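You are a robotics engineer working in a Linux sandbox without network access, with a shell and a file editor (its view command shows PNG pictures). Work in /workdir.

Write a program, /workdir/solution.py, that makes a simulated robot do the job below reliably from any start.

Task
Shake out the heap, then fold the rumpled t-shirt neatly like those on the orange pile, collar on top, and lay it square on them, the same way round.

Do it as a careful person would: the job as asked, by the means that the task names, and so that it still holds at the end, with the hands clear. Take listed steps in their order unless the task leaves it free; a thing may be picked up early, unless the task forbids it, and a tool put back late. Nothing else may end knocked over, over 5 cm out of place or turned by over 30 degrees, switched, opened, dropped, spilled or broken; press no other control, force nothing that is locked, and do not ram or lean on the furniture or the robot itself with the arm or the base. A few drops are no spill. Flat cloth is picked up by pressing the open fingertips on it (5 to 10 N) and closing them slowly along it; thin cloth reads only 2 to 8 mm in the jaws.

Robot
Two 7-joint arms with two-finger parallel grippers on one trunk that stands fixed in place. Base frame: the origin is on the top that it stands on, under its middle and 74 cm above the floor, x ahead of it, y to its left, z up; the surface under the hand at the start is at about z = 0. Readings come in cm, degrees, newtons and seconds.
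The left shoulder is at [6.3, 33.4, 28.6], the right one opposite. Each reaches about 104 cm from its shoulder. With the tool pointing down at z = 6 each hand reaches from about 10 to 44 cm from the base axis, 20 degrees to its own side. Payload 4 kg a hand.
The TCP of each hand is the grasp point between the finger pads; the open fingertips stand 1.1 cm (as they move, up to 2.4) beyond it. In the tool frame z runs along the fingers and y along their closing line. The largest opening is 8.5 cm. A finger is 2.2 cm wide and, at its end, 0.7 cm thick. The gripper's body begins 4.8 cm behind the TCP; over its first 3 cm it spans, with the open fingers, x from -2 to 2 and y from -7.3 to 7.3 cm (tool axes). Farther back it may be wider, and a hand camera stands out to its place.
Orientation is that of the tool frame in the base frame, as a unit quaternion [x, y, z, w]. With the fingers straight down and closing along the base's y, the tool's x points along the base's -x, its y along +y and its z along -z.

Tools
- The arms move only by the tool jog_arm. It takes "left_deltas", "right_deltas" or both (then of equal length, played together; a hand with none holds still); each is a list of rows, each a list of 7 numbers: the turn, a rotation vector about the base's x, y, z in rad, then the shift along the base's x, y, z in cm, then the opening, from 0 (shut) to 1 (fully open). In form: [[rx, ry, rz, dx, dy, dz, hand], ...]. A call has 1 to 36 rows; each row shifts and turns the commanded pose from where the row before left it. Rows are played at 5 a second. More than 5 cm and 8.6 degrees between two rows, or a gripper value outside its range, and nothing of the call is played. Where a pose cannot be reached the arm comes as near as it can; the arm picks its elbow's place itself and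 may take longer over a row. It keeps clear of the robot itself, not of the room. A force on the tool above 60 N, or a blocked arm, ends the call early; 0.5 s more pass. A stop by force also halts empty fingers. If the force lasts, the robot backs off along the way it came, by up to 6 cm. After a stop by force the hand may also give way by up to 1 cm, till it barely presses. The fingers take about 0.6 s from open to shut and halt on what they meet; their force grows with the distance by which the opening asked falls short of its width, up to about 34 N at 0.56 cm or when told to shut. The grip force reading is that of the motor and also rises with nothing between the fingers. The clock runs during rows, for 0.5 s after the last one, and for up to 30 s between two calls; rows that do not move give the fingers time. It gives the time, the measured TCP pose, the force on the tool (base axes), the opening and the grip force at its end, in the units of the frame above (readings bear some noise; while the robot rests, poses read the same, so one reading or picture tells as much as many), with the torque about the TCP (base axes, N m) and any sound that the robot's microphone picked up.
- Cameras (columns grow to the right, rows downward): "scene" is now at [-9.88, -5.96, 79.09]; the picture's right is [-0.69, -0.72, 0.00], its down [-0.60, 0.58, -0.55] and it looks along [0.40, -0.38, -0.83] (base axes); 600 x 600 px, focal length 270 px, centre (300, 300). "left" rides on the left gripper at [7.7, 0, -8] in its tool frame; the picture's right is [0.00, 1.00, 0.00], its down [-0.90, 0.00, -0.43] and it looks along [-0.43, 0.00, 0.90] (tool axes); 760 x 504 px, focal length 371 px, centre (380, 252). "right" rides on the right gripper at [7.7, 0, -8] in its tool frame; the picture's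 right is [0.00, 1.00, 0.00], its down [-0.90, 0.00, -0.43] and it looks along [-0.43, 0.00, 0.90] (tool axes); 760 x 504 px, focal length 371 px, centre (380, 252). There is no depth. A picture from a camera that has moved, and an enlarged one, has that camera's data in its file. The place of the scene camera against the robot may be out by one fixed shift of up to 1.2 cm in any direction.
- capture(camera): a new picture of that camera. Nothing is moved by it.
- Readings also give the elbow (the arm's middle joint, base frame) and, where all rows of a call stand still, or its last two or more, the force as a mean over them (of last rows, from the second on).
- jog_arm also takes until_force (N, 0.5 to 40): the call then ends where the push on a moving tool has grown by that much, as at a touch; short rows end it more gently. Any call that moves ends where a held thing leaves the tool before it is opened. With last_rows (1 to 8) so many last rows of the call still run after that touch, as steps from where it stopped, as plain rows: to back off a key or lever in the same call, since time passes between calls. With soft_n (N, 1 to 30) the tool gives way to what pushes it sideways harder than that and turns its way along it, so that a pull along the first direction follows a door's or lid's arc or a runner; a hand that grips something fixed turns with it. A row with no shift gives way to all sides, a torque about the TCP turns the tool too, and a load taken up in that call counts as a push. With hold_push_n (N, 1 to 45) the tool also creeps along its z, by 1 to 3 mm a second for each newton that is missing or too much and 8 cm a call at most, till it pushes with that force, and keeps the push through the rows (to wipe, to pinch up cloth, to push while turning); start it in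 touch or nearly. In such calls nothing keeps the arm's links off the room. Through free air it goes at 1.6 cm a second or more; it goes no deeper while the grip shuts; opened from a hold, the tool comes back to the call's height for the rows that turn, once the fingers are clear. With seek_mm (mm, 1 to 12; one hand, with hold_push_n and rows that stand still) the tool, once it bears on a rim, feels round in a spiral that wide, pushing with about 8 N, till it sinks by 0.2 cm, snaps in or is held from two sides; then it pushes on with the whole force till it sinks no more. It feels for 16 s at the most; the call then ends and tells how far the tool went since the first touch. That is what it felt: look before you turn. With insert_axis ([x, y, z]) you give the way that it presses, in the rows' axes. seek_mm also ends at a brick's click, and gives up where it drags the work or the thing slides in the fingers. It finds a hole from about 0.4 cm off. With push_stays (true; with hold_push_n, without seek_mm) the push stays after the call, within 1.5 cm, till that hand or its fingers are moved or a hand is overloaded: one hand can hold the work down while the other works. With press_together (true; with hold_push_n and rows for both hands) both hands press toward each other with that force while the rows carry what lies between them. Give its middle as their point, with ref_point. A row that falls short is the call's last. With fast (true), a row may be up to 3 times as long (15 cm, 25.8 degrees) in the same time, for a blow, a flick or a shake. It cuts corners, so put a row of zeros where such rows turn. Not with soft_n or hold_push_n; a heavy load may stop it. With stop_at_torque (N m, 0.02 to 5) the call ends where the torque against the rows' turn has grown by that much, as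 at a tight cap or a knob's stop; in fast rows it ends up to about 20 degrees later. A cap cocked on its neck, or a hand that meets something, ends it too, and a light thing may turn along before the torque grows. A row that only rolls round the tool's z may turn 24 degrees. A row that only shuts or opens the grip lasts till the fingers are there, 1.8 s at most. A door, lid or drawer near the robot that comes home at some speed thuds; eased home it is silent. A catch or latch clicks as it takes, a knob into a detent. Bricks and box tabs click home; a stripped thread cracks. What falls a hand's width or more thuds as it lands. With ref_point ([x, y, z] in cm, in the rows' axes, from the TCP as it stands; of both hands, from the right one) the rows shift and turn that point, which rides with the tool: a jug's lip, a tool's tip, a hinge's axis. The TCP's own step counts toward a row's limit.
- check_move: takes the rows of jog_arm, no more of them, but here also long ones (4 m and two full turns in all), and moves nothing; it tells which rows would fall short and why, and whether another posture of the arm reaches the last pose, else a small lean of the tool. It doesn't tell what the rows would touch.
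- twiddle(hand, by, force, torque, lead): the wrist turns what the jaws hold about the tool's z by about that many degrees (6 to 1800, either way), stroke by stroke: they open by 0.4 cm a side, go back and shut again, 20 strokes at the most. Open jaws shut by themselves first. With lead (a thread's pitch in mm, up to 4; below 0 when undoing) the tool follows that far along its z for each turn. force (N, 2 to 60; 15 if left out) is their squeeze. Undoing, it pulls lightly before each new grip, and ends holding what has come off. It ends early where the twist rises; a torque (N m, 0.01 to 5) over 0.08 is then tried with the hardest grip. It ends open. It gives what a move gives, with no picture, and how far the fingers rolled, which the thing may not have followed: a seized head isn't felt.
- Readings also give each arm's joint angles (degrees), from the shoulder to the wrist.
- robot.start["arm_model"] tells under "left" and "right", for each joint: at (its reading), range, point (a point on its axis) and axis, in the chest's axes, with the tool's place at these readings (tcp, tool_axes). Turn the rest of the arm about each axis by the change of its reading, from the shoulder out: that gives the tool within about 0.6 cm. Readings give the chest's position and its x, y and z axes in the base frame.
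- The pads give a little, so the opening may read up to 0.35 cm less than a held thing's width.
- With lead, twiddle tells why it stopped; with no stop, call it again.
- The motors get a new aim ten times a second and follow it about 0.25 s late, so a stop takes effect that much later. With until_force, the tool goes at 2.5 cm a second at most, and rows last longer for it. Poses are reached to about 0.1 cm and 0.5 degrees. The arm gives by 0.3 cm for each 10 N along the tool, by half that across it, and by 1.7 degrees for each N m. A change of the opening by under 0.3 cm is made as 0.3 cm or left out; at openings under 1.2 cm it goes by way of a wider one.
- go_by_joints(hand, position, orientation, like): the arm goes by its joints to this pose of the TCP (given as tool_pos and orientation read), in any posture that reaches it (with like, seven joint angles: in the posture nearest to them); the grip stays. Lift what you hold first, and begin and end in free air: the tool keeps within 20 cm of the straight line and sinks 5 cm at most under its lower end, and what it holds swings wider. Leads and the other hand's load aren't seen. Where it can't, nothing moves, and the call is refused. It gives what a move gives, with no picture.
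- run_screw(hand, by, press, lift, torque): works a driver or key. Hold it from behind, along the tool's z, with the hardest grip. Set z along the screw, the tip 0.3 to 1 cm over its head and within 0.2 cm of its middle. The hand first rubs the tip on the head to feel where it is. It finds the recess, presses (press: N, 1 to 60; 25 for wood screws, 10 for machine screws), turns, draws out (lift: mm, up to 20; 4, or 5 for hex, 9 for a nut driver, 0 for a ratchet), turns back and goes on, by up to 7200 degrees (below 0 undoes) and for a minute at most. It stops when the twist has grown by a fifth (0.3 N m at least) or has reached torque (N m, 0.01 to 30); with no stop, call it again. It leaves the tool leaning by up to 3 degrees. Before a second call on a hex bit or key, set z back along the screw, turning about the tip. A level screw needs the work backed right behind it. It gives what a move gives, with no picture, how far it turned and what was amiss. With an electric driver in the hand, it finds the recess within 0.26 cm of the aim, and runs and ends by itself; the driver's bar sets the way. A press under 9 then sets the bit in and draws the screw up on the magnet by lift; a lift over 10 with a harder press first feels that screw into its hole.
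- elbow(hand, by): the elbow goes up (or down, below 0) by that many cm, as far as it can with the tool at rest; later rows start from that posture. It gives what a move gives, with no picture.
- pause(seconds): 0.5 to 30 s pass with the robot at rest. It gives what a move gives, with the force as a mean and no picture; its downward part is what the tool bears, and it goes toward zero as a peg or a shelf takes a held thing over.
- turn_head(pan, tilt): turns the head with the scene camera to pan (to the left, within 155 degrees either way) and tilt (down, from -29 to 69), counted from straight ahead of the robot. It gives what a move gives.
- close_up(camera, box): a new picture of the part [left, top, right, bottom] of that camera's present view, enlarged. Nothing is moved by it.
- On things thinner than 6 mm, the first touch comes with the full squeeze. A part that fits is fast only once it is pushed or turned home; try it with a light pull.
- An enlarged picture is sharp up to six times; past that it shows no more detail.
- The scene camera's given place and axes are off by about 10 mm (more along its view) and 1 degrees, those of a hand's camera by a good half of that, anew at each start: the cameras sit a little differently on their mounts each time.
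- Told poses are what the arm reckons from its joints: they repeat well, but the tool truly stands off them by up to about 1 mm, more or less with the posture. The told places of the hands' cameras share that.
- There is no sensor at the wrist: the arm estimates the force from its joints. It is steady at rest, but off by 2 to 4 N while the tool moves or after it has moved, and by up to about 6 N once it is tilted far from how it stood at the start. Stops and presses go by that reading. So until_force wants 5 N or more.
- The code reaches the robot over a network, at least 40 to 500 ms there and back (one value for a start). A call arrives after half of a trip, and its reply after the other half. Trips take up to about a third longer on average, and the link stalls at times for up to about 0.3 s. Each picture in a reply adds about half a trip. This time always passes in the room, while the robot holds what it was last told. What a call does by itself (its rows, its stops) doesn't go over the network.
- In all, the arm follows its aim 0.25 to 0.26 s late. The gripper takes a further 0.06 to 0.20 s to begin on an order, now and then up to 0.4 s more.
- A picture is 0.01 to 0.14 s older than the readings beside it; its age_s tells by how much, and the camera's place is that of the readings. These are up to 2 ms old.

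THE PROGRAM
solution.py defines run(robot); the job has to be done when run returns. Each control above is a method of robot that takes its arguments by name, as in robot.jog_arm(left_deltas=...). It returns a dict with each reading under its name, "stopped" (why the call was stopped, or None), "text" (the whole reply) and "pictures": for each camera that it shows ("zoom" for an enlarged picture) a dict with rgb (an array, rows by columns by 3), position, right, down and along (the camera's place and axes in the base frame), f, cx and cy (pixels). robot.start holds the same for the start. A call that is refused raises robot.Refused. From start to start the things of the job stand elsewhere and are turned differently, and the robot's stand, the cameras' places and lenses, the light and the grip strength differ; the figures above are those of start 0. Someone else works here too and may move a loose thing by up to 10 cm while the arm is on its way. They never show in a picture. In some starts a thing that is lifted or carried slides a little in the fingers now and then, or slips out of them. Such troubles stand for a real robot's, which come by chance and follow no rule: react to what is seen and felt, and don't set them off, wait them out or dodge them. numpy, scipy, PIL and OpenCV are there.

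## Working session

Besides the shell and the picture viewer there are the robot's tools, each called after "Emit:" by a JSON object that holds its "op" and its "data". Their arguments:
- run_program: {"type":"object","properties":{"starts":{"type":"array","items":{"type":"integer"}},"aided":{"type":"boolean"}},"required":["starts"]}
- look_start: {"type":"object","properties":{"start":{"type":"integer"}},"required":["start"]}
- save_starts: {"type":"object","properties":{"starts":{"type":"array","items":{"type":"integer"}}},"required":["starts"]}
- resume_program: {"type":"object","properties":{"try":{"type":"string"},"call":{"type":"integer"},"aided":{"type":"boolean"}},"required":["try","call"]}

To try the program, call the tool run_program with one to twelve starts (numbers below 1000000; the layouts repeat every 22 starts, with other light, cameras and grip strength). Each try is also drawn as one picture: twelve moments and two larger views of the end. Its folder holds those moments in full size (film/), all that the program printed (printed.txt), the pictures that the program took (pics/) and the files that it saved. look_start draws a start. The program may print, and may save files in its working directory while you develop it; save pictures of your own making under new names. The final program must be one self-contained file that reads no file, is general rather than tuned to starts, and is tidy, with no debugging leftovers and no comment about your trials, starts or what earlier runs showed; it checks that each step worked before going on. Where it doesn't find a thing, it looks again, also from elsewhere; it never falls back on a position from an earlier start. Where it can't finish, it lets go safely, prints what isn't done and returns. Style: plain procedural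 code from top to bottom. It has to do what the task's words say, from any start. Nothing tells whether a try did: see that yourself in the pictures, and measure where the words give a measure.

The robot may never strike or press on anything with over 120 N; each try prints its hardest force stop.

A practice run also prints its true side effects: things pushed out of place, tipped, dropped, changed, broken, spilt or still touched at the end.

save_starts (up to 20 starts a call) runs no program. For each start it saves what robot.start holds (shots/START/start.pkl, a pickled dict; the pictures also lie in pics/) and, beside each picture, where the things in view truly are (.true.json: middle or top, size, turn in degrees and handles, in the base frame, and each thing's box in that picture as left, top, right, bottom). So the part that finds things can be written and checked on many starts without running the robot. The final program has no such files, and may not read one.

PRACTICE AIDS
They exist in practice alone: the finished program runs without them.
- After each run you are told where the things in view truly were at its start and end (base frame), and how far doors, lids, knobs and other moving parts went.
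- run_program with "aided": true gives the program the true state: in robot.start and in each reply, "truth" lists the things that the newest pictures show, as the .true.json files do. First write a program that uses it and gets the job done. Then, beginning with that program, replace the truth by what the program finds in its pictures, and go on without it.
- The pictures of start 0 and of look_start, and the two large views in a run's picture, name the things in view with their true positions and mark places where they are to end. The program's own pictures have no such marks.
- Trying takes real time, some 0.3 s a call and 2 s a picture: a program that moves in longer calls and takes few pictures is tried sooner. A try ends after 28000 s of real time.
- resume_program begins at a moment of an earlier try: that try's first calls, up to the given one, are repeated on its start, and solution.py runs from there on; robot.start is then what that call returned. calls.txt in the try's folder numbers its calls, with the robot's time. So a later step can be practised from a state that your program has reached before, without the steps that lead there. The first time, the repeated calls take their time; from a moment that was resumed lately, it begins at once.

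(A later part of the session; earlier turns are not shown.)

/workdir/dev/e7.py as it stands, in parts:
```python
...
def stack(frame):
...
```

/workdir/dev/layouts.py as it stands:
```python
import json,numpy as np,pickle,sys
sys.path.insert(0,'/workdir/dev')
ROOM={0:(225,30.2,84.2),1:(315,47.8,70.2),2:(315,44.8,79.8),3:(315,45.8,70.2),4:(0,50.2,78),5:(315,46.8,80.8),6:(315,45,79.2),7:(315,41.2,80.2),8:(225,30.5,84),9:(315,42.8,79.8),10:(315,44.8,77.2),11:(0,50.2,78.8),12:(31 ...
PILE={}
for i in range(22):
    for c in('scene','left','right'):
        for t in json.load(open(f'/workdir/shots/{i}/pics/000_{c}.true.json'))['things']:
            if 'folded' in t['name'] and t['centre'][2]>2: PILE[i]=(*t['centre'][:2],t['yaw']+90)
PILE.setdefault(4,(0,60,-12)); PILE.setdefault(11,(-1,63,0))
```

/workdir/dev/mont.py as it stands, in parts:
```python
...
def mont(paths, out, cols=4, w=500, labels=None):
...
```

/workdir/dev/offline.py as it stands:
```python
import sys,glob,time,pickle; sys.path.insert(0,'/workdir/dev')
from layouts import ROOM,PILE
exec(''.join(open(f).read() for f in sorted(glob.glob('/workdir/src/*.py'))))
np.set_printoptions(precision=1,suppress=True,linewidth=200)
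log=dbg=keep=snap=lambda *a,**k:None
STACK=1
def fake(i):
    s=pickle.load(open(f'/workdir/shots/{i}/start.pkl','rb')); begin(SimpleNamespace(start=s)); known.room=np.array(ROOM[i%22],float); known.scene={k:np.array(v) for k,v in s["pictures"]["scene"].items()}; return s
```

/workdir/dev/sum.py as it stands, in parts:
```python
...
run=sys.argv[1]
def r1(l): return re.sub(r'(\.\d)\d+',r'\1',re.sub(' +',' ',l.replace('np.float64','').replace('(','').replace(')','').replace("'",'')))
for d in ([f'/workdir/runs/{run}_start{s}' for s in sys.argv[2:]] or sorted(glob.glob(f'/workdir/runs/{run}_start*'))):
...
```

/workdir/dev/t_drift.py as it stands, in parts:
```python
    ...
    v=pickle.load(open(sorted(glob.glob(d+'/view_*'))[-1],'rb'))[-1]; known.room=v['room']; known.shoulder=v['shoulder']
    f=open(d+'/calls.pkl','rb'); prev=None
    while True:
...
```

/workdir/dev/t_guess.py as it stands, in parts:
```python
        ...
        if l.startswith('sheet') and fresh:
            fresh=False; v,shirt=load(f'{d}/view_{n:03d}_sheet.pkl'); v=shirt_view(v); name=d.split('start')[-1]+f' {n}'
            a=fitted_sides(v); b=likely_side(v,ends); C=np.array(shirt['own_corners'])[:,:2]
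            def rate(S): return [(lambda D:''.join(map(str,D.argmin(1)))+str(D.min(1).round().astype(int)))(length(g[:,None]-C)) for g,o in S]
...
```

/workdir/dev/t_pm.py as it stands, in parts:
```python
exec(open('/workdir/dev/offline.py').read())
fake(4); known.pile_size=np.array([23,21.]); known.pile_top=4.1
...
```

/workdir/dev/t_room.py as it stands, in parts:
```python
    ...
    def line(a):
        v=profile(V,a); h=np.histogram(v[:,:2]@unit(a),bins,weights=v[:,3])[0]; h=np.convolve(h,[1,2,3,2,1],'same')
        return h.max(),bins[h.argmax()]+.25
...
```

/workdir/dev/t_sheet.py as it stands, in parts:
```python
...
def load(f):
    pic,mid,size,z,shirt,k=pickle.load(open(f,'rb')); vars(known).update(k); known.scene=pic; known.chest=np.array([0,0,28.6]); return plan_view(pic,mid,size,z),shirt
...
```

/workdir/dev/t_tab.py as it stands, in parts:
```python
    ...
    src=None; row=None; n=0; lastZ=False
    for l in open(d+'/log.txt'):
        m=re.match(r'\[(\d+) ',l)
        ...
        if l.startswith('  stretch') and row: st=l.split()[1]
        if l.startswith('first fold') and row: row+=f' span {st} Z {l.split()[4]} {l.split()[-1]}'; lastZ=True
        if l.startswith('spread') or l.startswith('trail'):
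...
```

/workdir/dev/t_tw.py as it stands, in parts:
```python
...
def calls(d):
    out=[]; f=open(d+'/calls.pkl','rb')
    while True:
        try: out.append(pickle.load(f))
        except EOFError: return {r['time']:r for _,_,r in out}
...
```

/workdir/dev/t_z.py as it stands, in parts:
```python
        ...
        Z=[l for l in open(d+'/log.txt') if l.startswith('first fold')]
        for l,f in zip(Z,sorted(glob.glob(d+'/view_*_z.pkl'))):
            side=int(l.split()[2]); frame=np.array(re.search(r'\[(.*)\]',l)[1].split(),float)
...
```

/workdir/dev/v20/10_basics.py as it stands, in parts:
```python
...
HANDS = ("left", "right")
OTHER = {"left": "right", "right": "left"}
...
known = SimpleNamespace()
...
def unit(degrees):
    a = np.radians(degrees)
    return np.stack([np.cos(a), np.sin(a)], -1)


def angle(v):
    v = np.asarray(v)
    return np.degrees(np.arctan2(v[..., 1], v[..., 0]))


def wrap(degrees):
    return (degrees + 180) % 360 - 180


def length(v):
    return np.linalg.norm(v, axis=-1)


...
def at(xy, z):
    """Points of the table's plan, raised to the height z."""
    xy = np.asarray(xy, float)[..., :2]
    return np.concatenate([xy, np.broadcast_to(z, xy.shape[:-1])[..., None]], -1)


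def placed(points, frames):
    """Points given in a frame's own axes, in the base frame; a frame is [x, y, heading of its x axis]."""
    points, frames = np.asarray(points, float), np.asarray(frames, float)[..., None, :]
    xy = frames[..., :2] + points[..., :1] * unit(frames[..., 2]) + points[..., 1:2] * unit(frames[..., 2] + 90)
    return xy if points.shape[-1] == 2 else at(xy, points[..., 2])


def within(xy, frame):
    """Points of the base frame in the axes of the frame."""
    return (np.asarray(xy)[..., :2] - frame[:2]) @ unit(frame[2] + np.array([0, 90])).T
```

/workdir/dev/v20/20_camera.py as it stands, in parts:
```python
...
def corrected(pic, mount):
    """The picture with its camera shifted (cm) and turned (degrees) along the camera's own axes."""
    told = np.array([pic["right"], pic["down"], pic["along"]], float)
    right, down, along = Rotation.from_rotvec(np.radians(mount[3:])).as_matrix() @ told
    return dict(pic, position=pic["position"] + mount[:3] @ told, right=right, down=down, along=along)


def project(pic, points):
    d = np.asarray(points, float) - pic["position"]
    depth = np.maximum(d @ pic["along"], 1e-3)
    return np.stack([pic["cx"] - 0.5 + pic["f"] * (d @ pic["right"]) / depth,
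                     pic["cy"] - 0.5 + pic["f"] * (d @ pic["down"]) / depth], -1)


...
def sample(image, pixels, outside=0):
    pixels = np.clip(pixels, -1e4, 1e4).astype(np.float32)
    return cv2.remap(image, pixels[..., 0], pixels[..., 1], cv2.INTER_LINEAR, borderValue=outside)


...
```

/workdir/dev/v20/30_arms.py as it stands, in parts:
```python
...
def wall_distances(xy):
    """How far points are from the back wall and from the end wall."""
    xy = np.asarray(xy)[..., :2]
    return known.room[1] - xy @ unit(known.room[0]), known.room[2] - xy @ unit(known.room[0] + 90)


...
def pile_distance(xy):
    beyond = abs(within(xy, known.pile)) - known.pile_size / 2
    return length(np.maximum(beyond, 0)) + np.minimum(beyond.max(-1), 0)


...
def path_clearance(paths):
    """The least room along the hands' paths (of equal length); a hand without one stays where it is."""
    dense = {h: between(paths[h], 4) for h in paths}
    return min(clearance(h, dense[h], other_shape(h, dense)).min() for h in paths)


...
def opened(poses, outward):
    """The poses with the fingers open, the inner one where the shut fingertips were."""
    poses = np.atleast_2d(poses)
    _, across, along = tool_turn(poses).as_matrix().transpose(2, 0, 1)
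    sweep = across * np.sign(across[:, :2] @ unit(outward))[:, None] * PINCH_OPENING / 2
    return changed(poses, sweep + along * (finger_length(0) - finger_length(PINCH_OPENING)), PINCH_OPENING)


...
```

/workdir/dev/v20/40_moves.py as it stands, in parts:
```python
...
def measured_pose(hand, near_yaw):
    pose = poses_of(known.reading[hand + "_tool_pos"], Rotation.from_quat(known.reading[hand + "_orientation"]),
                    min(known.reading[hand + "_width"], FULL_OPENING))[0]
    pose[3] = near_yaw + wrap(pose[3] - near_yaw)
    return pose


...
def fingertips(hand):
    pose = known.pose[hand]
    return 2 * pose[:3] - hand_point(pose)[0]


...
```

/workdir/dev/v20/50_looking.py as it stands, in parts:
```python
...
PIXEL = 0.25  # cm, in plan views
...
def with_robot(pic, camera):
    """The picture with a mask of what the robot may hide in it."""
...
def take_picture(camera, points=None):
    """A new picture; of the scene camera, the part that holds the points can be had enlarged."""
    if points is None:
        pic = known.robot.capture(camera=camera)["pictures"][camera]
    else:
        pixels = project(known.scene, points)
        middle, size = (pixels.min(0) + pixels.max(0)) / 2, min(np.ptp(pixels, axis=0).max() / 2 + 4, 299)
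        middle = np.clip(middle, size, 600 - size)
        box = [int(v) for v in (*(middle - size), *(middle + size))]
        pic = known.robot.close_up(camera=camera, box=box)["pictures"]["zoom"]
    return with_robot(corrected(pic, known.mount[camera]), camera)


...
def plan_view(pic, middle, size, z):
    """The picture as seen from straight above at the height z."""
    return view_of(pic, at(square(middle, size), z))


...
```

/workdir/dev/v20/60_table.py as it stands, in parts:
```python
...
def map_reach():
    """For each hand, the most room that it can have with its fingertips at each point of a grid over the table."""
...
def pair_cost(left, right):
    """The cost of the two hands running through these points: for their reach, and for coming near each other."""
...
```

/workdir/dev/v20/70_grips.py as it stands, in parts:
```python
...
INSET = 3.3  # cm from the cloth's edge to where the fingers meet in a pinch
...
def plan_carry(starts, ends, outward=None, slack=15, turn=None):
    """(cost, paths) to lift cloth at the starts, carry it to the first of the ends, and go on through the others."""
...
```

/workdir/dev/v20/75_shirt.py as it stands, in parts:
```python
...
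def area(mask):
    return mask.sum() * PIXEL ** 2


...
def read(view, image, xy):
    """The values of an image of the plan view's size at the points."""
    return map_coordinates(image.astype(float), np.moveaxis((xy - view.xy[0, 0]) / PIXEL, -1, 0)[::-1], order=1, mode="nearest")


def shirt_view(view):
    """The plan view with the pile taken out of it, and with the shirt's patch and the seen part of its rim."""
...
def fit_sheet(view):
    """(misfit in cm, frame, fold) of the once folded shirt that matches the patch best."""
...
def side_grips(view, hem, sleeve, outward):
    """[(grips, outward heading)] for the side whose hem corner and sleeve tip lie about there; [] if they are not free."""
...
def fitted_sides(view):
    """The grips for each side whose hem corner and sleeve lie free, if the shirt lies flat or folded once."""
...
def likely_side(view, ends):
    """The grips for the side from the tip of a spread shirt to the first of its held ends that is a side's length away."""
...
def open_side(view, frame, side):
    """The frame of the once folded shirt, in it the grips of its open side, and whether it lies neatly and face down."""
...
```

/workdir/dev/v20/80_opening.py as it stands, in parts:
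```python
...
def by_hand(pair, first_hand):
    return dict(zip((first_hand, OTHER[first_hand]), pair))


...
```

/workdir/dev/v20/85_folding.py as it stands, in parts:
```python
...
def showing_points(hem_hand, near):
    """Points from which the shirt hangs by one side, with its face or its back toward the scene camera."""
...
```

View /workdir/view/m.png

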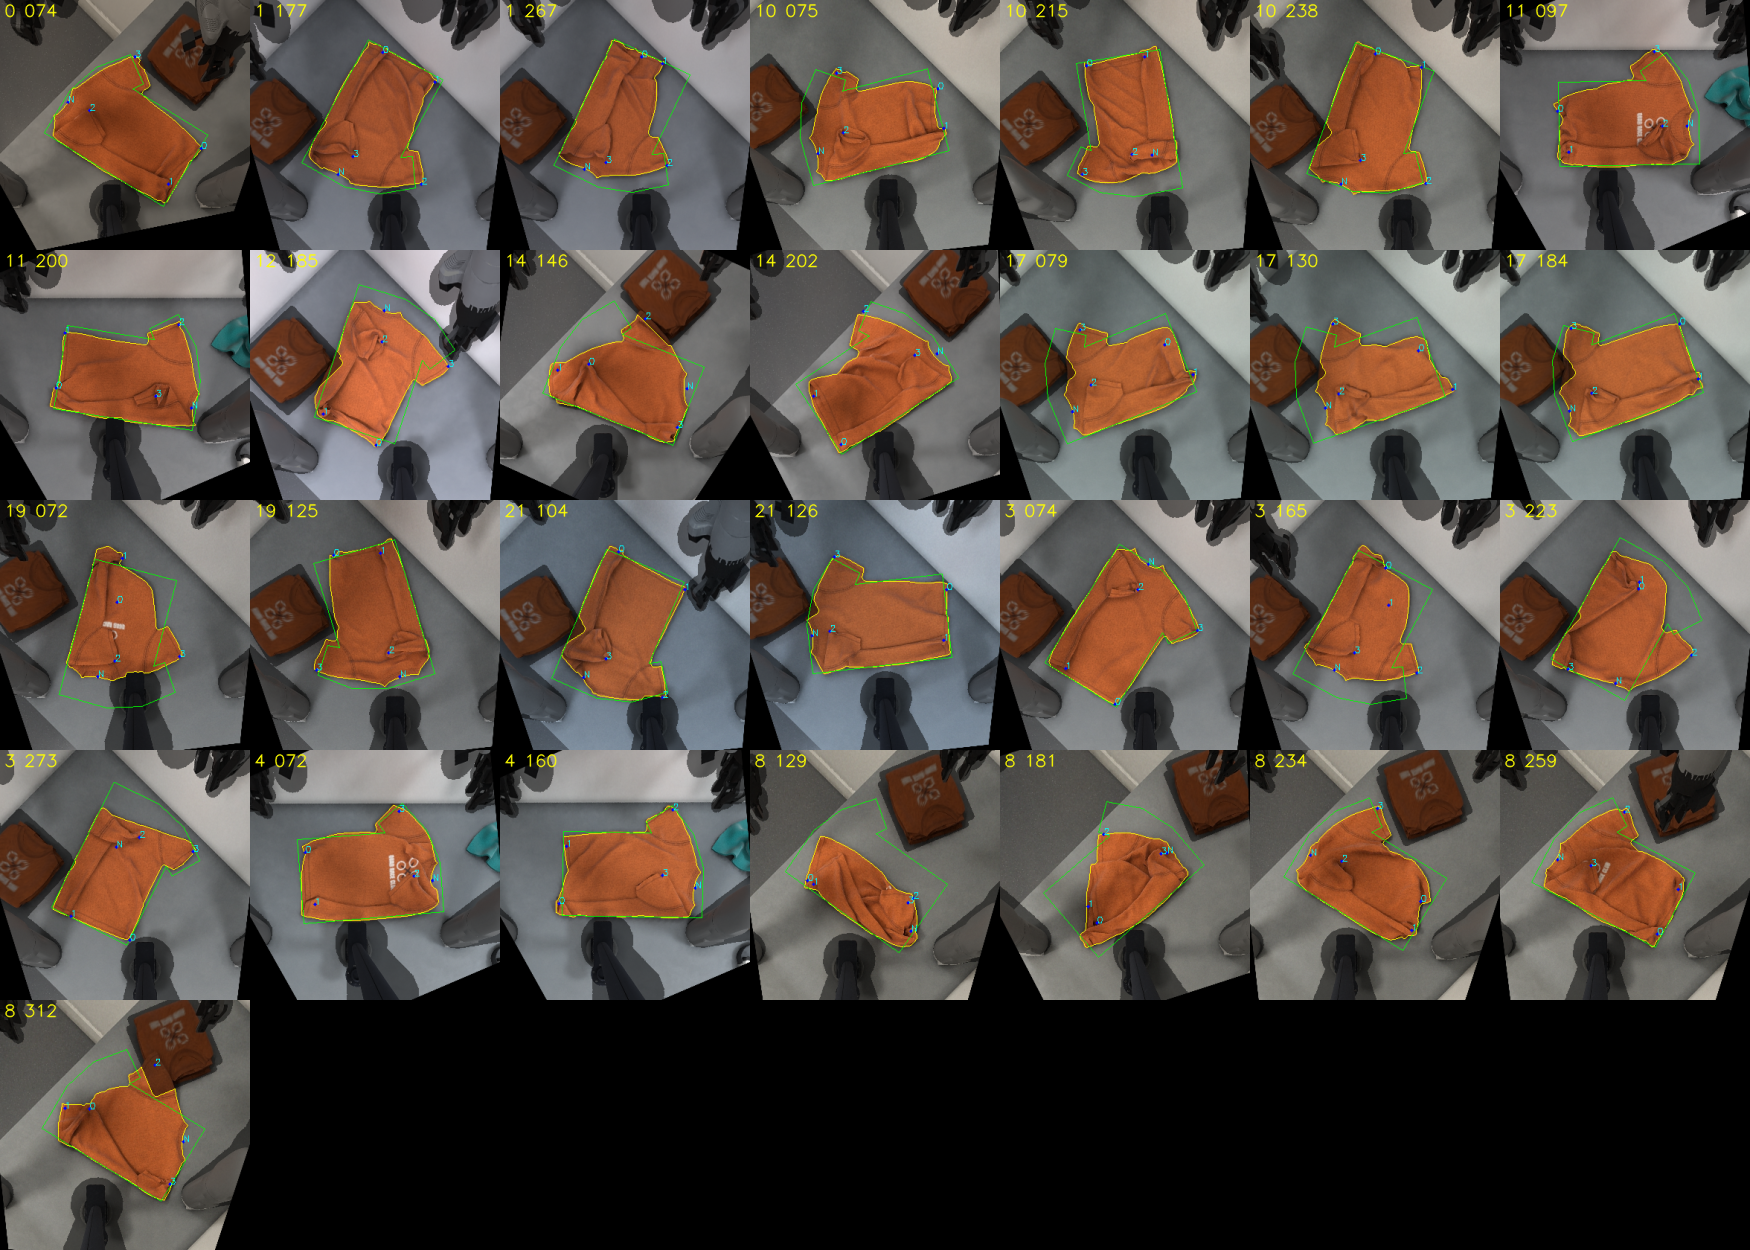

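```bash
cd /workdir; cat > dev/t_zz.py <<'E'
exec(open('/workdir/dev/offline.py').read())
import re
hold_cost=lambda h:0
for a in sys.argv[1:]:
    I,n=map(int,a.split('/')); d=f'/workdir/runs/020_start{I}'; fake(I)
    f=[f for f in sorted(glob.glob(d+'/view_*_z.pkl')) if int(f.split('view_')[1][:3])>=n][0]
    pic,mid,size,z,shirt,k=pickle.load(open(f,'rb')); vars(known).update(k); known.scene['position']=pic['position']; map_reach()
    view=shirt_view(plan_view(pic,mid,size,z))
    for l in open(d+'/log.txt'):
        m=re.match(r'\[(\d+) ',l)
        if m and int(m[1])>=n: break
        if l.startswith('first fold'): p=re.sub(r'[][]',' ',l).split(); fold=(np.array(p[5:8],float),int(p[2]))
    known.fold=fold; known.held=fold[0][None,:2]
    fs=fitted_sides(view); frame,grips,neat=open_side(view,*fold); outward=unit(frame[2]+90+90*fold[1])
    sg=side_grips(view,*placed(grips,frame)+INSET*outward,outward)
    print(a,'fitted',len(fs),'span',length(grips[1]-grips[0]).round(1),'free',len(sg),'pile d',pile_distance(placed(grips,frame)+INSET*outward),'wall d',np.minimum(*wall_distances(placed(grips,frame)+INSET*outward)))
    for g,o in fs or sg:
        for h in HANDS:
            r=pair_cost(**by_hand(at(g,0)[:,None],h)); out=[]
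            if r<600:
                for slack in (30,90):
                    c,p=plan_carry(by_hand(at(g,0),h),showing_points(h,g[0]),o,slack); out+=[(round(c),path_clearance({hh:opened(q[[0,0]],o) for hh,q in p.items()}).round(1),[round(abs(wrap(2*(q[0,3]+90-o))/2)) for q in p.values()])]
            print('    ',h,round(r),out)
E
export OMP_NUM_THREADS=1; (python3 dev/t_zz.py 1/267 11/97 14/202 17/79 17/130 19/72 > /tmp/a.txt 2>&1 &  python3 dev/t_zz.py 3/165 3/223 3/273 4/72 8/259 14/146 > /tmp/b.txt 2>&1; wait); cat /tmp/a.txt /tmp/b.txt | sed 's/np.float64//g'
```

```text
1/267 fitted 0 span 32.6 free 1 pile d [35.2 35.4] wall d [ 3.2 24.3]
     left 17 [(30, (1.5), [30, 0]), (22, (2.0), [60, 90])]
     right 18 [(24, (2.1), [15, 0]), (29, (2.0), [30, 30])]
11/97 fitted 0 span 36.2 free 1 pile d [42.5 78.7] wall d [17.2  0.2]
     left 11 [(148, (-1.4), [0, 30]), (14, (1.9), [30, 90])]
     right 260 [(917, (-2.3), [30, 30]), (823, (-2.3), [30, 30])]
14/202 fitted 0 span 26.4 free 1 pile d [41.6 16.4] wall d [65.4 55.8]
     left 0 [(19, (3.8), [0, 0]), (18, (2.7), [60, 90])]
     right 101 [(35, (3.6), [15, 15]), (262, (1.9), [30, 0])]
17/79 fitted 0 span 28.0 free 1 pile d [34.  12.7] wall d [ 7.5 25.3]
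     left 241 [(738, (0.6), [15, 30]), (652, (-1.6), [0, 30])]
     right 0 [(8, (3.7), [0, 0]), (7, (3.7), [30, 60])]
17/130 fitted 0 span 28.6 free 1 pile d [34.4 14.8] wall d [ 8.4 24.2]
     left 215 [(817, (-1.3), [30, 0]), (677, (0.4), [30, 30])]
     right 0 [(8, (4.1), [0, 0]), (7, (3.8), [30, 60])]
19/72 fitted 0 span 25.5 free 1 pile d [26.5 35.6] wall d [15.3 32.4]
     left 2 [(15, (2.2), [0, 0]), (14, (2.2), [30, 0])]
     right 7 [(30, (2.1), [0, 0]), (28, (2.1), [30, 30])]
3/165 fitted 0 span 27.3 free 1 pile d [31.3 36.4] wall d [10.2 29.8]
     left 0 [(14, (1.9), [15, 0]), (10, (2.2), [90, 90])]
     right 13 [(33, (1.4), [15, 0]), (21, (2.9), [30, 90])]
3/223 fitted 0 span 23.6 free 1 pile d [30.2 33.8] wall d [40.1 16.7]
     left 0 [(17, (1.9), [15, 0]), (13, (2.7), [30, 90])]
     right 106 [(59, (1.4), [0, 30]), (28, (1.3), [30, 90])]
3/273 fitted 0 span 35.7 free 1 pile d [30.7 41.8] wall d [39.8  4.5]
     left 2 [(16, (1.6), [0, 0]), (13, (3.0), [0, 30])]
     right 123 [(158, (-0.9), [15, 30]), (24, (3.3), [0, 60])]
4/72 fitted 0 span 31.7 free 1 pile d [39.1 68.9] wall d [13.7  1. ]
     left 4 [(109, (-0.7), [0, 30]), (10, (2.4), [30, 90])]
     right 212 [(668, (-1.4), [0, 30]), (694, (-1.4), [30, 30])]
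8/259 fitted 0 span 28.5 free 1 pile d [13.4  5.6] wall d [31.5 41.8]
     left 105 [(32, (3.1), [15, 15]), (30, (3.5), [30, 0])]
     right 0 [(29, (3.0), [15, 0]), (30, (3.7), [0, 60])]
14/146 fitted 0 span 23.9 free 1 pile d [9.6 8.7] wall d [33.8 49. ]
     left 99 [(53, (1.8), [15, 30]), (44, (2.5), [60, 30])]
     right 0 [(18, (3.0), [0, 15]), (14, (3.2), [30, 30])]
```

```bash
cd /workdir; cat > dev/t_hem.py <<'E'
exec(open('/workdir/dev/offline.py').read())
import re,os
cases=sys.argv[1:]; ims=[]
for a in cases:
    I,n,lab=a.split('/'); I=int(I); n=int(n); d=f'/workdir/runs/020_start{I}'
    pic,mid,size,z,shirt,k=pickle.load(open(f'{d}/view_{n:03d}_sheet.pkl','rb'))
    on=False; W=None
    for l in open(d+'/log.txt'):
        m=re.match(r'\[(\d+) ',l)
        if m and int(m[1])>n: on=True
        if on and m and 'jog_arm' in l: last=l
        if on and l.startswith('PINCH'): W=l[6:].strip(); break
    P=[np.array(x.split(),float) for x in re.findall(r'[LR]\[([^]]*)\]',last)]; Y=[float(x) for x in re.findall(r' y(-?\d+)',last)]
    oc=np.array(shirt['own_corners'])[:,:2]; dd=[length(oc[:2]-p[:2]).min() for p in P]; i=int(np.argmin(dd))
    p,q=P[i][:2],P[1-i][:2]; fr=np.array([*p,angle(q-p)])
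    s=np.arange(-8,20,0.1); g=np.stack(np.meshgrid(s,np.arange(-14,14,0.1)),-1)
    im=sample(pic['rgb'],project(pic,at(placed(g,fr),0.5))).copy(); im=np.clip((im.astype(float)-20)*1.35,0,255).astype(np.uint8)
    px=lambda w:tuple(int(v) for v in (within(w,fr)+[8,14])*10)
    cv2.line(im,px(p-1.75*unit(Y[i]+90)),px(p+1.75*unit(Y[i]+90)),(0,255,0),1); cv2.circle(im,px(p),3,(0,255,0),1)
    for j,c in enumerate(oc): cv2.circle(im,px(c),3,(0,0,255),-1); cv2.putText(im,str(j),px(c),0,0.5,(0,255,255),1)
    cv2.putText(im,f'{I}/{n} {W} {lab}',(2,12),0,0.45,(255,255,0),1); ims.append(im)
while len(ims)%6: ims.append(ims[0]*0)
cv2.imwrite('/workdir/view/m.png',np.vstack([np.hstack(ims[i:i+6]) for i in range(0,len(ims),6)])[...,::-1])
E
python3 dev/t_hem.py 0/52/ok 10/55/ok 11/179/ok 17/163/ok 19/103/ok 3/53/ok 4/138/ok 4/51/ok 21/82/collar 3/253/collar 10/192/collar 11/76/okish 1/246/cuff 12/162/cuff 14/176/cuff 17/59/cuff 17/110/cuff 19/52/cuff 3/146/cuff 8/211/cuff 14/79/x 8/101/x 8/155/x 1/134/x
```

```text
(no output)
```

View /workdir/view/m.png

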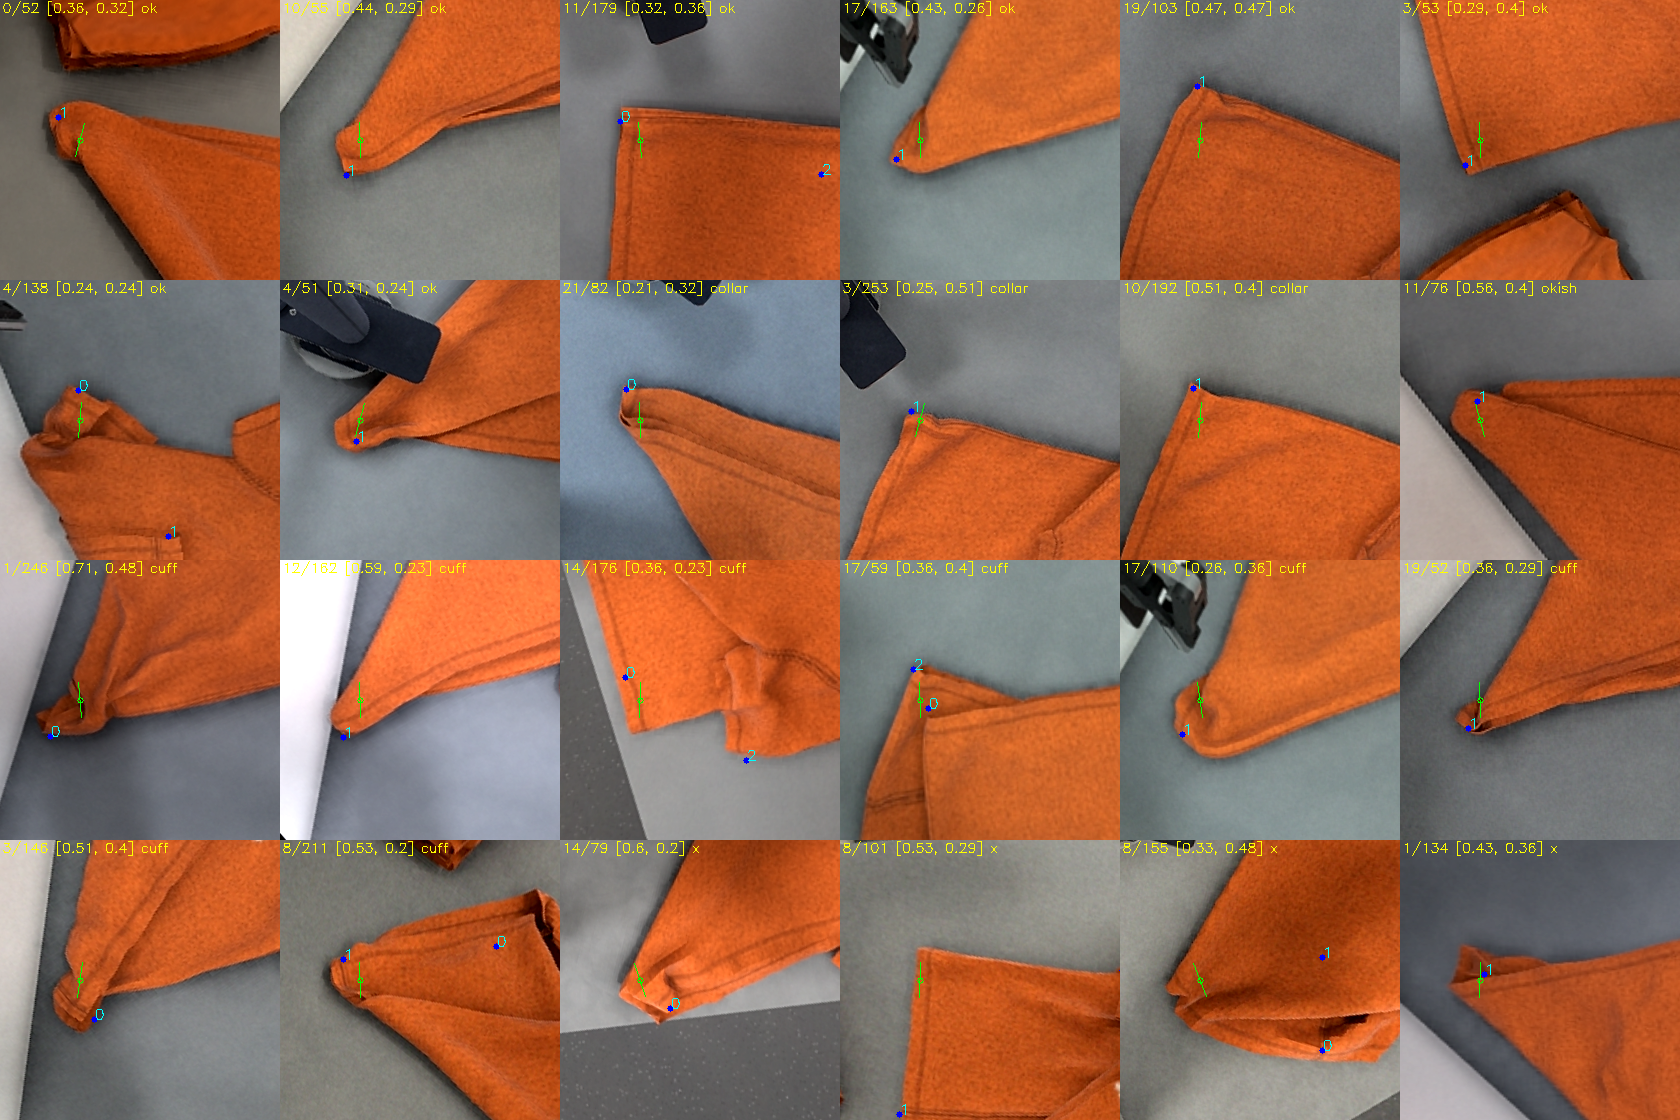

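```bash
cd /workdir; cat > dev/t_keep.py <<'E'
exec(open('/workdir/dev/offline.py').read())
import re,os
ims=[]
for d in sys.argv[2:]:
    I=int(d); d=f'/workdir/runs/020_start{I}'; fake(I)
    R={}; f=open(d+'/calls.pkl','rb')
    while True:
        try: n,k,r=pickle.load(f); R[r['time']]=r
        except EOFError: break
    tip=None; n=0; state=None
    for l in open(d+'/log.txt'):
        m=re.match(r'\[(\d+) (\S+) (?:t=([\d.]+))?',l)
        if m: n=int(m[1])
        if l.startswith('spread'): tip=l.split()[-1]; state='sp'
        if m and state=='sp' and m[2].startswith('close_up'): state='hang'
        elif m and state=='hang' and m[3]: end=R[float(m[3])]; state='laid'
        if l.startswith('sheet') and state=='laid':
            state=None
            pic,mid,size,z,shirt,k=pickle.load(open(f'{d}/view_{n:03d}_sheet.pkl','rb')); vars(known).update(k); known.scene['position']=pic['position']
            known.reading=end; known.pose={h:measured_pose(h,0) for h in HANDS}
            A,B=fingertips(tip)[:2],fingertips(OTHER[tip])[:2]
            v0=shirt_view(plan_view(pic,mid,size,z)); s0=fitted_sides(v0); m0=fit_sheet(v0)[0]
            _ps=present_shape; present_shape=lambda h:_ps(tip)
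            p2=with_robot(dict(pic,rgb=pic['rgb']*0),'scene'); present_shape=_ps
            v1=shirt_view(plan_view(dict(pic,robot=pic['robot']|p2['robot']),mid,size,z)); s1=fitted_sides(v1); m1=fit_sheet(v1)[0]
            oc=np.array(shirt['own_corners'])[:,:2]
            who=lambda p:f'{length(oc-p).argmin()}:{length(oc-p).min():.0f}'
            ds=lambda ss:[(int(length(g-A).argmin()),round(length(g-A).min()),who(g[0]),who(g[1])) for g,_ in ss]
            print(I,n,tip[0],'tip',who(A),'first',who(B),'hidden',round(100*(1-area(v1.shirt)/area(v0.shirt))),f'fit {m0:.2f} {m1:.2f}',ds(s0),'|',ds(s1),'| guess',ds(likely_side(v0,np.array([A,B]))),flush=True)
            im=v1.rgb.copy(); im[~v1.seen]//=3; px=lambda p:tuple(int(x) for x in (p-v1.xy[0,0])/PIXEL)
            cv2.circle(im,px(A),5,(0,255,0),-1); cv2.circle(im,px(B),4,(255,255,0),1)
            for j,c in enumerate(oc): cv2.putText(im,str(j),px(c),0,0.6,(0,255,255),2)
            cv2.putText(im,f'{I}/{n} {m0:.2f} {m1:.2f}',(2,20),0,0.7,(255,255,0),2); ims.append(cv2.resize(im,(220,220)))
pickle.dump(ims,open(sys.argv[1],'wb'))
E
export OMP_NUM_THREADS=1; (python3 dev/t_keep.py /tmp/i1.pkl 0 1 10 11 12 14 > /tmp/a.txt 2>&1 &  python3 dev/t_keep.py /tmp/i2.pkl 17 19 21 3 4 8 > /tmp/b.txt 2>&1; wait); cat /tmp/a.txt /tmp/b.txt | sed "s/'//g"; python3 -c "
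import pickle,cv2,numpy as np
ims=pickle.load(open('/tmp/i1.pkl','rb'))+pickle.load(open('/tmp/i2.pkl','rb'))
while len(ims)%9: ims.append(ims[0]*0)
cv2.imwrite('/workdir/view/m.png',np.vstack([np.hstack(ims[i:i+9]) for i in range(0,len(ims),9)])[...,::-1])"
```

```text
0 52 r tip 1:1 first 3:4 hidden 18 fit 0.82 0.83 [] | [] | guess [(0, 2, 1:3, 2:2)]
0 161 r tip 2:2 first 0:3 hidden 28 fit 3.28 3.39 [] | [] | guess []
0 190 r tip 3:3 first 1:2 hidden 21 fit 1.04 1.92 [] | [] | guess []
0 218 r tip 0:1 first 2:11 hidden 0 fit 1.28 1.18 [] | [] | guess []
0 245 r tip 2:1 first 3:2 hidden 31 fit 2.15 2.04 [] | [] | guess []
1 50 l tip 1:5 first 3:10 hidden 3 fit 1.28 1.28 [] | [] | guess []
1 81 l tip 2:7 first 0:1 hidden 2 fit 1.01 1.02 [] | [] | guess []
1 134 l tip 1:2 first 3:8 hidden 1 fit 1.75 1.73 [] | [] | guess [(0, 3, 1:1, 2:3)]
1 246 l tip 2:2 first 0:3 hidden 0 fit 1.11 1.06 [(1, 46, 0:4, 3:4)] | [(1, 46, 0:4, 3:4)] | guess [(1, 45, 0:4, 3:5)]
10 55 r tip 1:2 first 3:1 hidden 9 fit 0.87 0.83 [(0, 2, 1:4, 2:3)] | [(0, 3, 1:4, 2:3)] | guess [(0, 2, 1:4, 2:3)]
10 131 r tip 1:4 first 3:17 hidden 13 fit 2.09 1.97 [] | [] | guess []
10 160 r tip 2:3 first 0:2 hidden 12 fit 0.55 1.21 [(1, 43, 0:2, 3:2)] | [(1, 43, 0:2, 3:2)] | guess [(1, 43, 0:1, 3:1)]
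10 192 r tip 2:2 first 3:1 hidden 7 fit 0.74 0.74 [(1, 2, 1:3, 2:4), (1, 50, 0:4, 3:2)] | [(1, 50, 0:3, 3:2)] | guess []
11 76 l tip 1:1 first 3:12 hidden 9 fit 1.10 1.08 [(0, 3, 1:2, 2:3)] | [(0, 3, 1:2, 2:3)] | guess []
11 125 l tip 1:1 first 3:2 hidden 15 fit 0.93 0.65 [(0, 5, 1:6, 2:3)] | [(0, 2, 1:1, 2:3)] | guess [(0, 5, 1:5, 2:3)]
11 152 l tip 0:7 first 2:4 hidden 24 fit 1.18 1.94 [] | [] | guess []
11 179 l tip 1:2 first 3:16 hidden 6 fit 1.04 0.99 [(0, 30, 0:3, 3:1)] | [(0, 30, 0:3, 3:1)] | guess []
12 51 l tip 1:2 first 3:7 hidden 1 fit 1.80 1.79 [] | [] | guess []
12 76 l tip 3:2 first 2:1 hidden 1 fit 3.25 3.20 [] | [] | guess [(0, 1, 3:3, 1:4)]
12 102 l tip 3:1 first 1:3 hidden 0 fit 2.00 1.97 [] | [] | guess []
12 131 l tip 0:1 first 2:16 hidden 1 fit 1.31 1.15 [] | [] | guess []
12 162 l tip 3:1 first 1:2 hidden 1 fit 1.02 0.98 [(1, 46, 1:4, 2:3)] | [(1, 46, 1:4, 2:3)] | guess [(1, 46, 1:4, 2:3)]
14 48 r tip 1:5 first 3:4 hidden 40 fit 3.23 3.00 [] | [] | guess []
14 79 r tip 2:2 first 0:4 hidden 37 fit 0.68 0.59 [(1, 46, 0:5, 3:2)] | [(1, 46, 0:5, 3:2)] | guess []
14 126 r tip 3:1 first 2:5 hidden 8 fit 3.30 3.01 [] | [] | guess [(0, 2, 3:3, 0:4)]
14 176 r tip 3:15 first 1:2 hidden 18 fit 1.07 0.50 [(1, 13, 0:2, 3:3), (1, 32, 1:3, 2:3)] | [(1, 33, 1:3, 2:2)] | guess []
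14 230 r tip 1:6 first 3:8 hidden 25 fit 1.72 1.48 [] | [] | guess []
14 260 r tip 0:2 first 2:3 hidden 12 fit 0.74 0.90 [(0, 2, 0:4, 3:3)] | [] | guess [(0, 2, 0:4, 3:3)]
17 59 r tip 1:4 first 3:9 hidden 11 fit 1.04 1.01 [] | [] | guess [(0, 6, 1:3, 0:1)]
17 110 r tip 1:2 first 3:9 hidden 4 fit 0.92 0.85 [(0, 3, 1:4, 2:3)] | [(0, 2, 1:4, 2:3)] | guess [(0, 3, 1:4, 2:3)]
17 163 r tip 1:2 first 3:2 hidden 3 fit 0.84 0.86 [(0, 1, 1:3, 2:3)] | [(0, 2, 1:4, 2:3)] | guess [(0, 2, 1:3, 2:3)]
19 52 r tip 1:4 first 3:3 hidden 6 fit 0.85 0.87 [(0, 1, 1:3, 2:2)] | [(0, 1, 1:4, 2:2)] | guess [(0, 1, 1:3, 2:2)]
19 103 r tip 2:1 first 3:0 hidden 10 fit 1.04 1.00 [(1, 3, 1:5, 2:4)] | [] | guess []
19 208 r tip 2:13 first 0:3 hidden 22 fit 3.32 2.67 [] | [] | guess []
19 236 r tip 2:19 first 1:4 hidden 17 fit 1.69 1.49 [] | [] | guess []
21 53 r tip 1:1 first 3:3 hidden 81 fit 1.91 0.83 [] | [] | guess []
21 82 r tip 0:3 first 2:5 hidden 79 fit 0.79 1.08 [(0, 2, 0:3, 3:3)] | [] | guess [(0, 1, 0:3, 3:3)]
3 53 l tip 2:1 first 3:3 hidden 1 fit 1.11 1.20 [(1, 48, 0:3, 3:1), (1, 3, 1:3, 2:2)] | [(1, 48, 0:3, 3:1), (1, 4, 1:3, 2:3)] | guess [(0, 2, 2:1, 1:3)]
3 146 l tip 2:3 first 0:5 hidden 1 fit 0.95 0.97 [(1, 44, 0:5, 3:3)] | [(1, 44, 0:5, 3:3)] | guess [(1, 42, 0:3, 3:5)]
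3 195 l tip 3:0 first 2:2 hidden 0 fit 1.36 1.38 [] | [] | guess [(0, 2, 3:2, 0:2)]
3 253 l tip 3:1 first 2:3 hidden 0 fit 1.07 1.05 [(0, 46, 1:1, 2:4)] | [(0, 46, 1:1, 2:4)] | guess [(1, 40, 2:4, 1:8)]
4 51 l tip 1:1 first 3:5 hidden 26 fit 2.25 1.65 [] | [] | guess [(0, 4, 1:3, 2:2)]
4 105 l tip 1:9 first 3:5 hidden 3 fit 0.70 0.63 [(0, 13, 1:6, 2:2)] | [(0, 9, 1:2, 2:2)] | guess [(0, 10, 1:3, 2:2)]
4 138 l tip 3:9 first 2:12 hidden 10 fit 0.94 0.70 [(1, 9, 0:3, 3:2)] | [(1, 9, 0:3, 3:2)] | guess []
8 51 l tip 0:12 first 2:24 hidden 13 fit 1.69 1.15 [] | [] | guess []
8 73 r tip 3:16 first 1:11 hidden 8 fit 2.18 2.10 [] | [] | guess []
8 101 r tip 0:10 first 2:18 hidden 1 fit 2.04 2.03 [] | [] | guess [(1, 26, 2:17, 1:13)]
8 155 r tip 2:7 first 1:15 hidden 2 fit 1.26 1.17 [] | [(1, 39, 0:8, 3:3)] | guess [(1, 40, 1:13, 3:3)]
8 211 r tip 1:1 first 3:9 hidden 1 fit 2.50 2.30 [] | [] | guess [(0, 1, 1:2, 2:3)]
8 288 r tip 3:1 first 2:3 hidden 0 fit 1.74 1.90 [] | [] | guess [(0, 3, 3:3, 0:3)]
```

View /workdir/view/m.png

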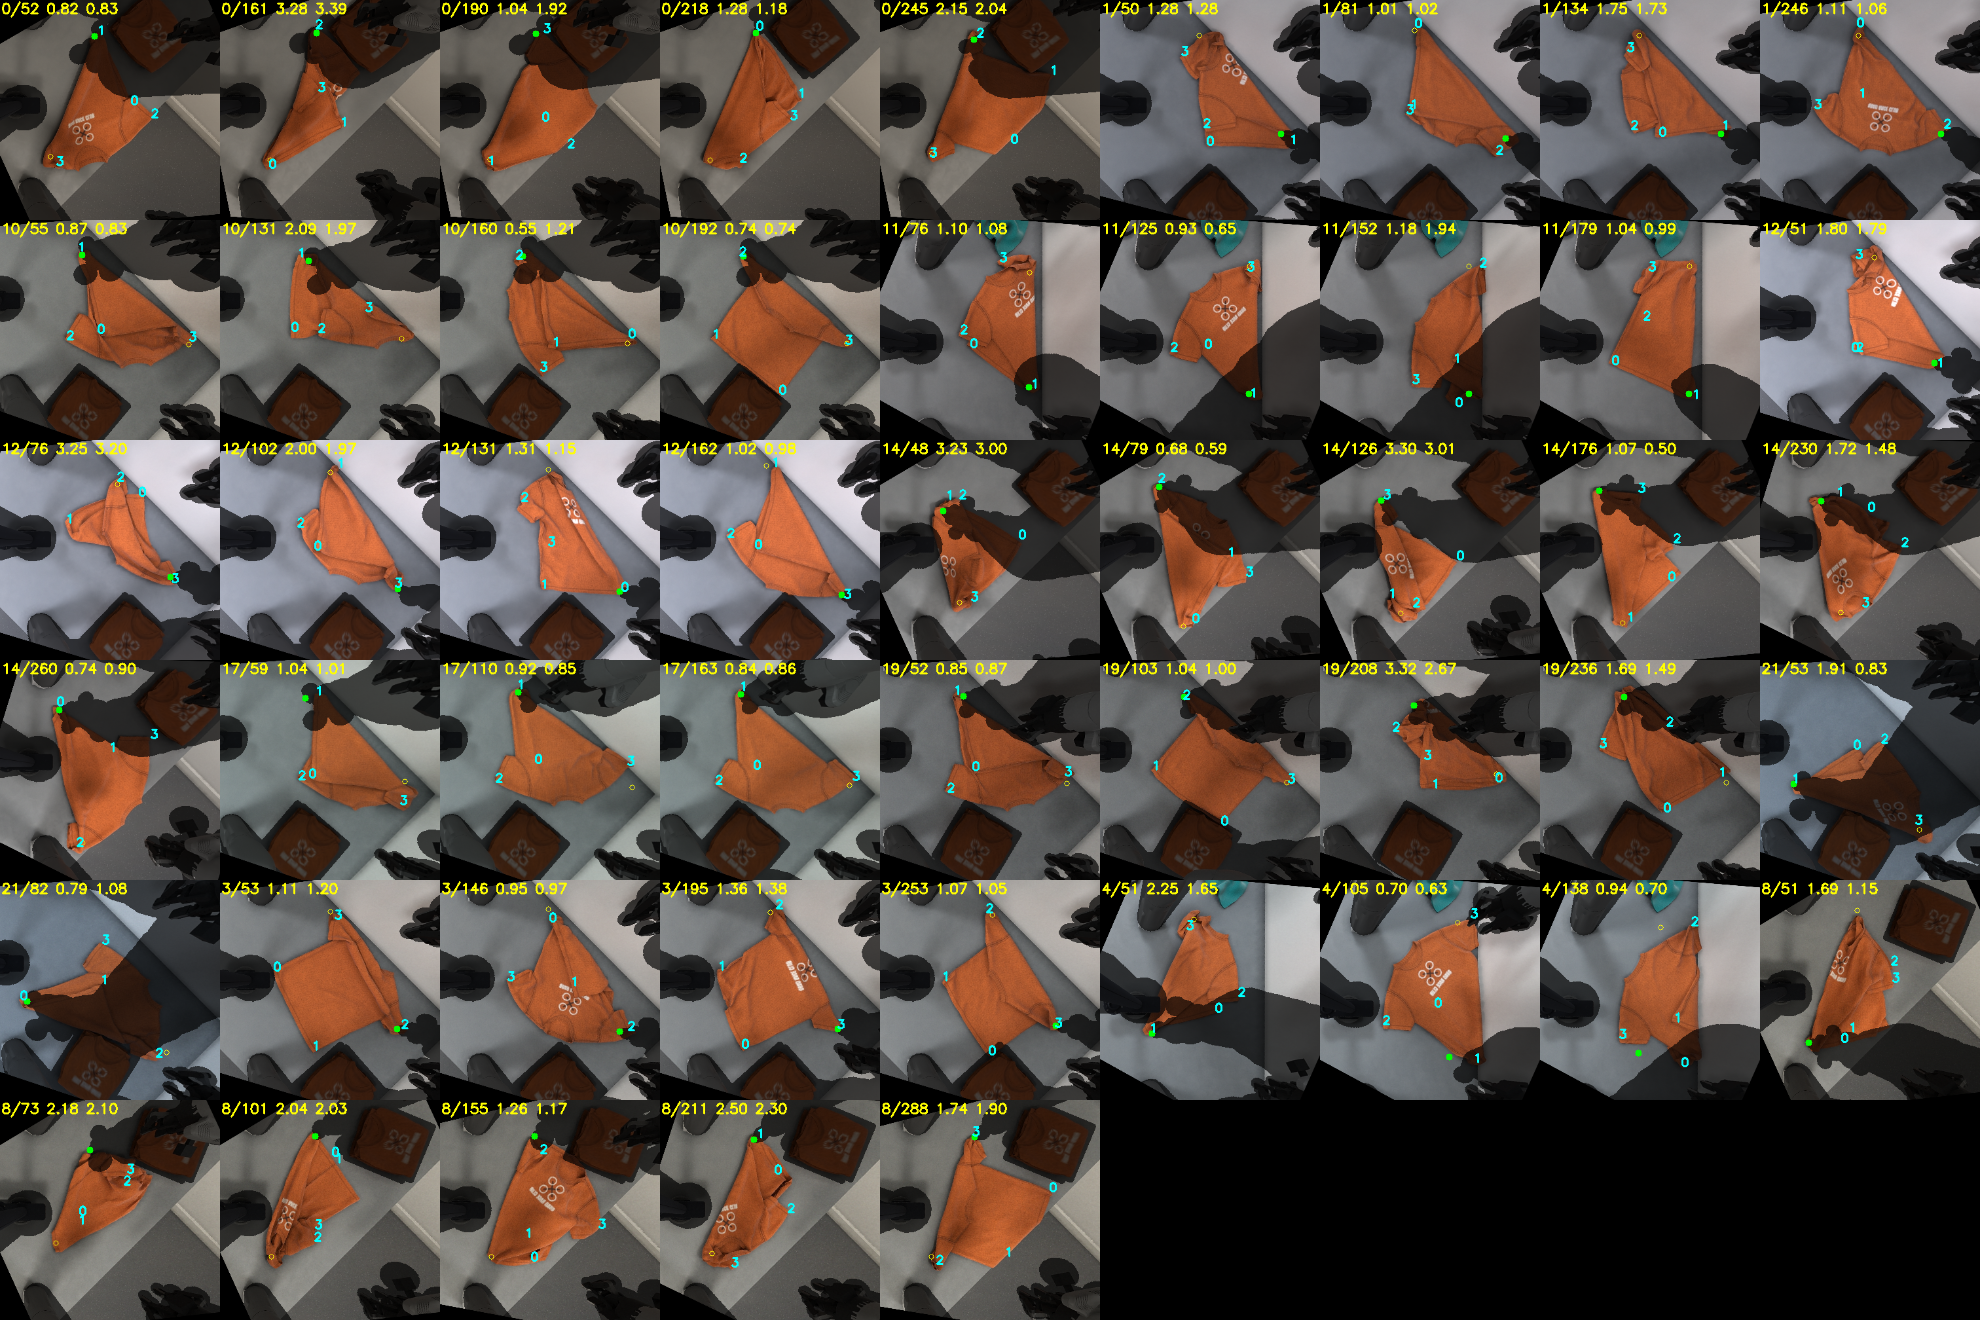

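```bash
cd /workdir; python3 - <<'E'
import sys,glob,re; sys.path.insert(0,'dev'); from mont import mont
fs=[]
for s,lo,hi in((8,0,160),(14,0,130),(0,125,250)):
    fs+=[f for f in sorted(glob.glob(f'runs/020_start{s}/dbg_*.png')) if f.split('_')[-1][:-4] in('apex','tip','hang') and lo<=int(re.search(r'dbg_(\d+)',f)[1])<=hi]
print(len(fs)); mont(fs,'view/m.png',6,310,[f[14:].replace('/dbg_',' ')[:-4] for f in fs])
E
```

```text
32
```

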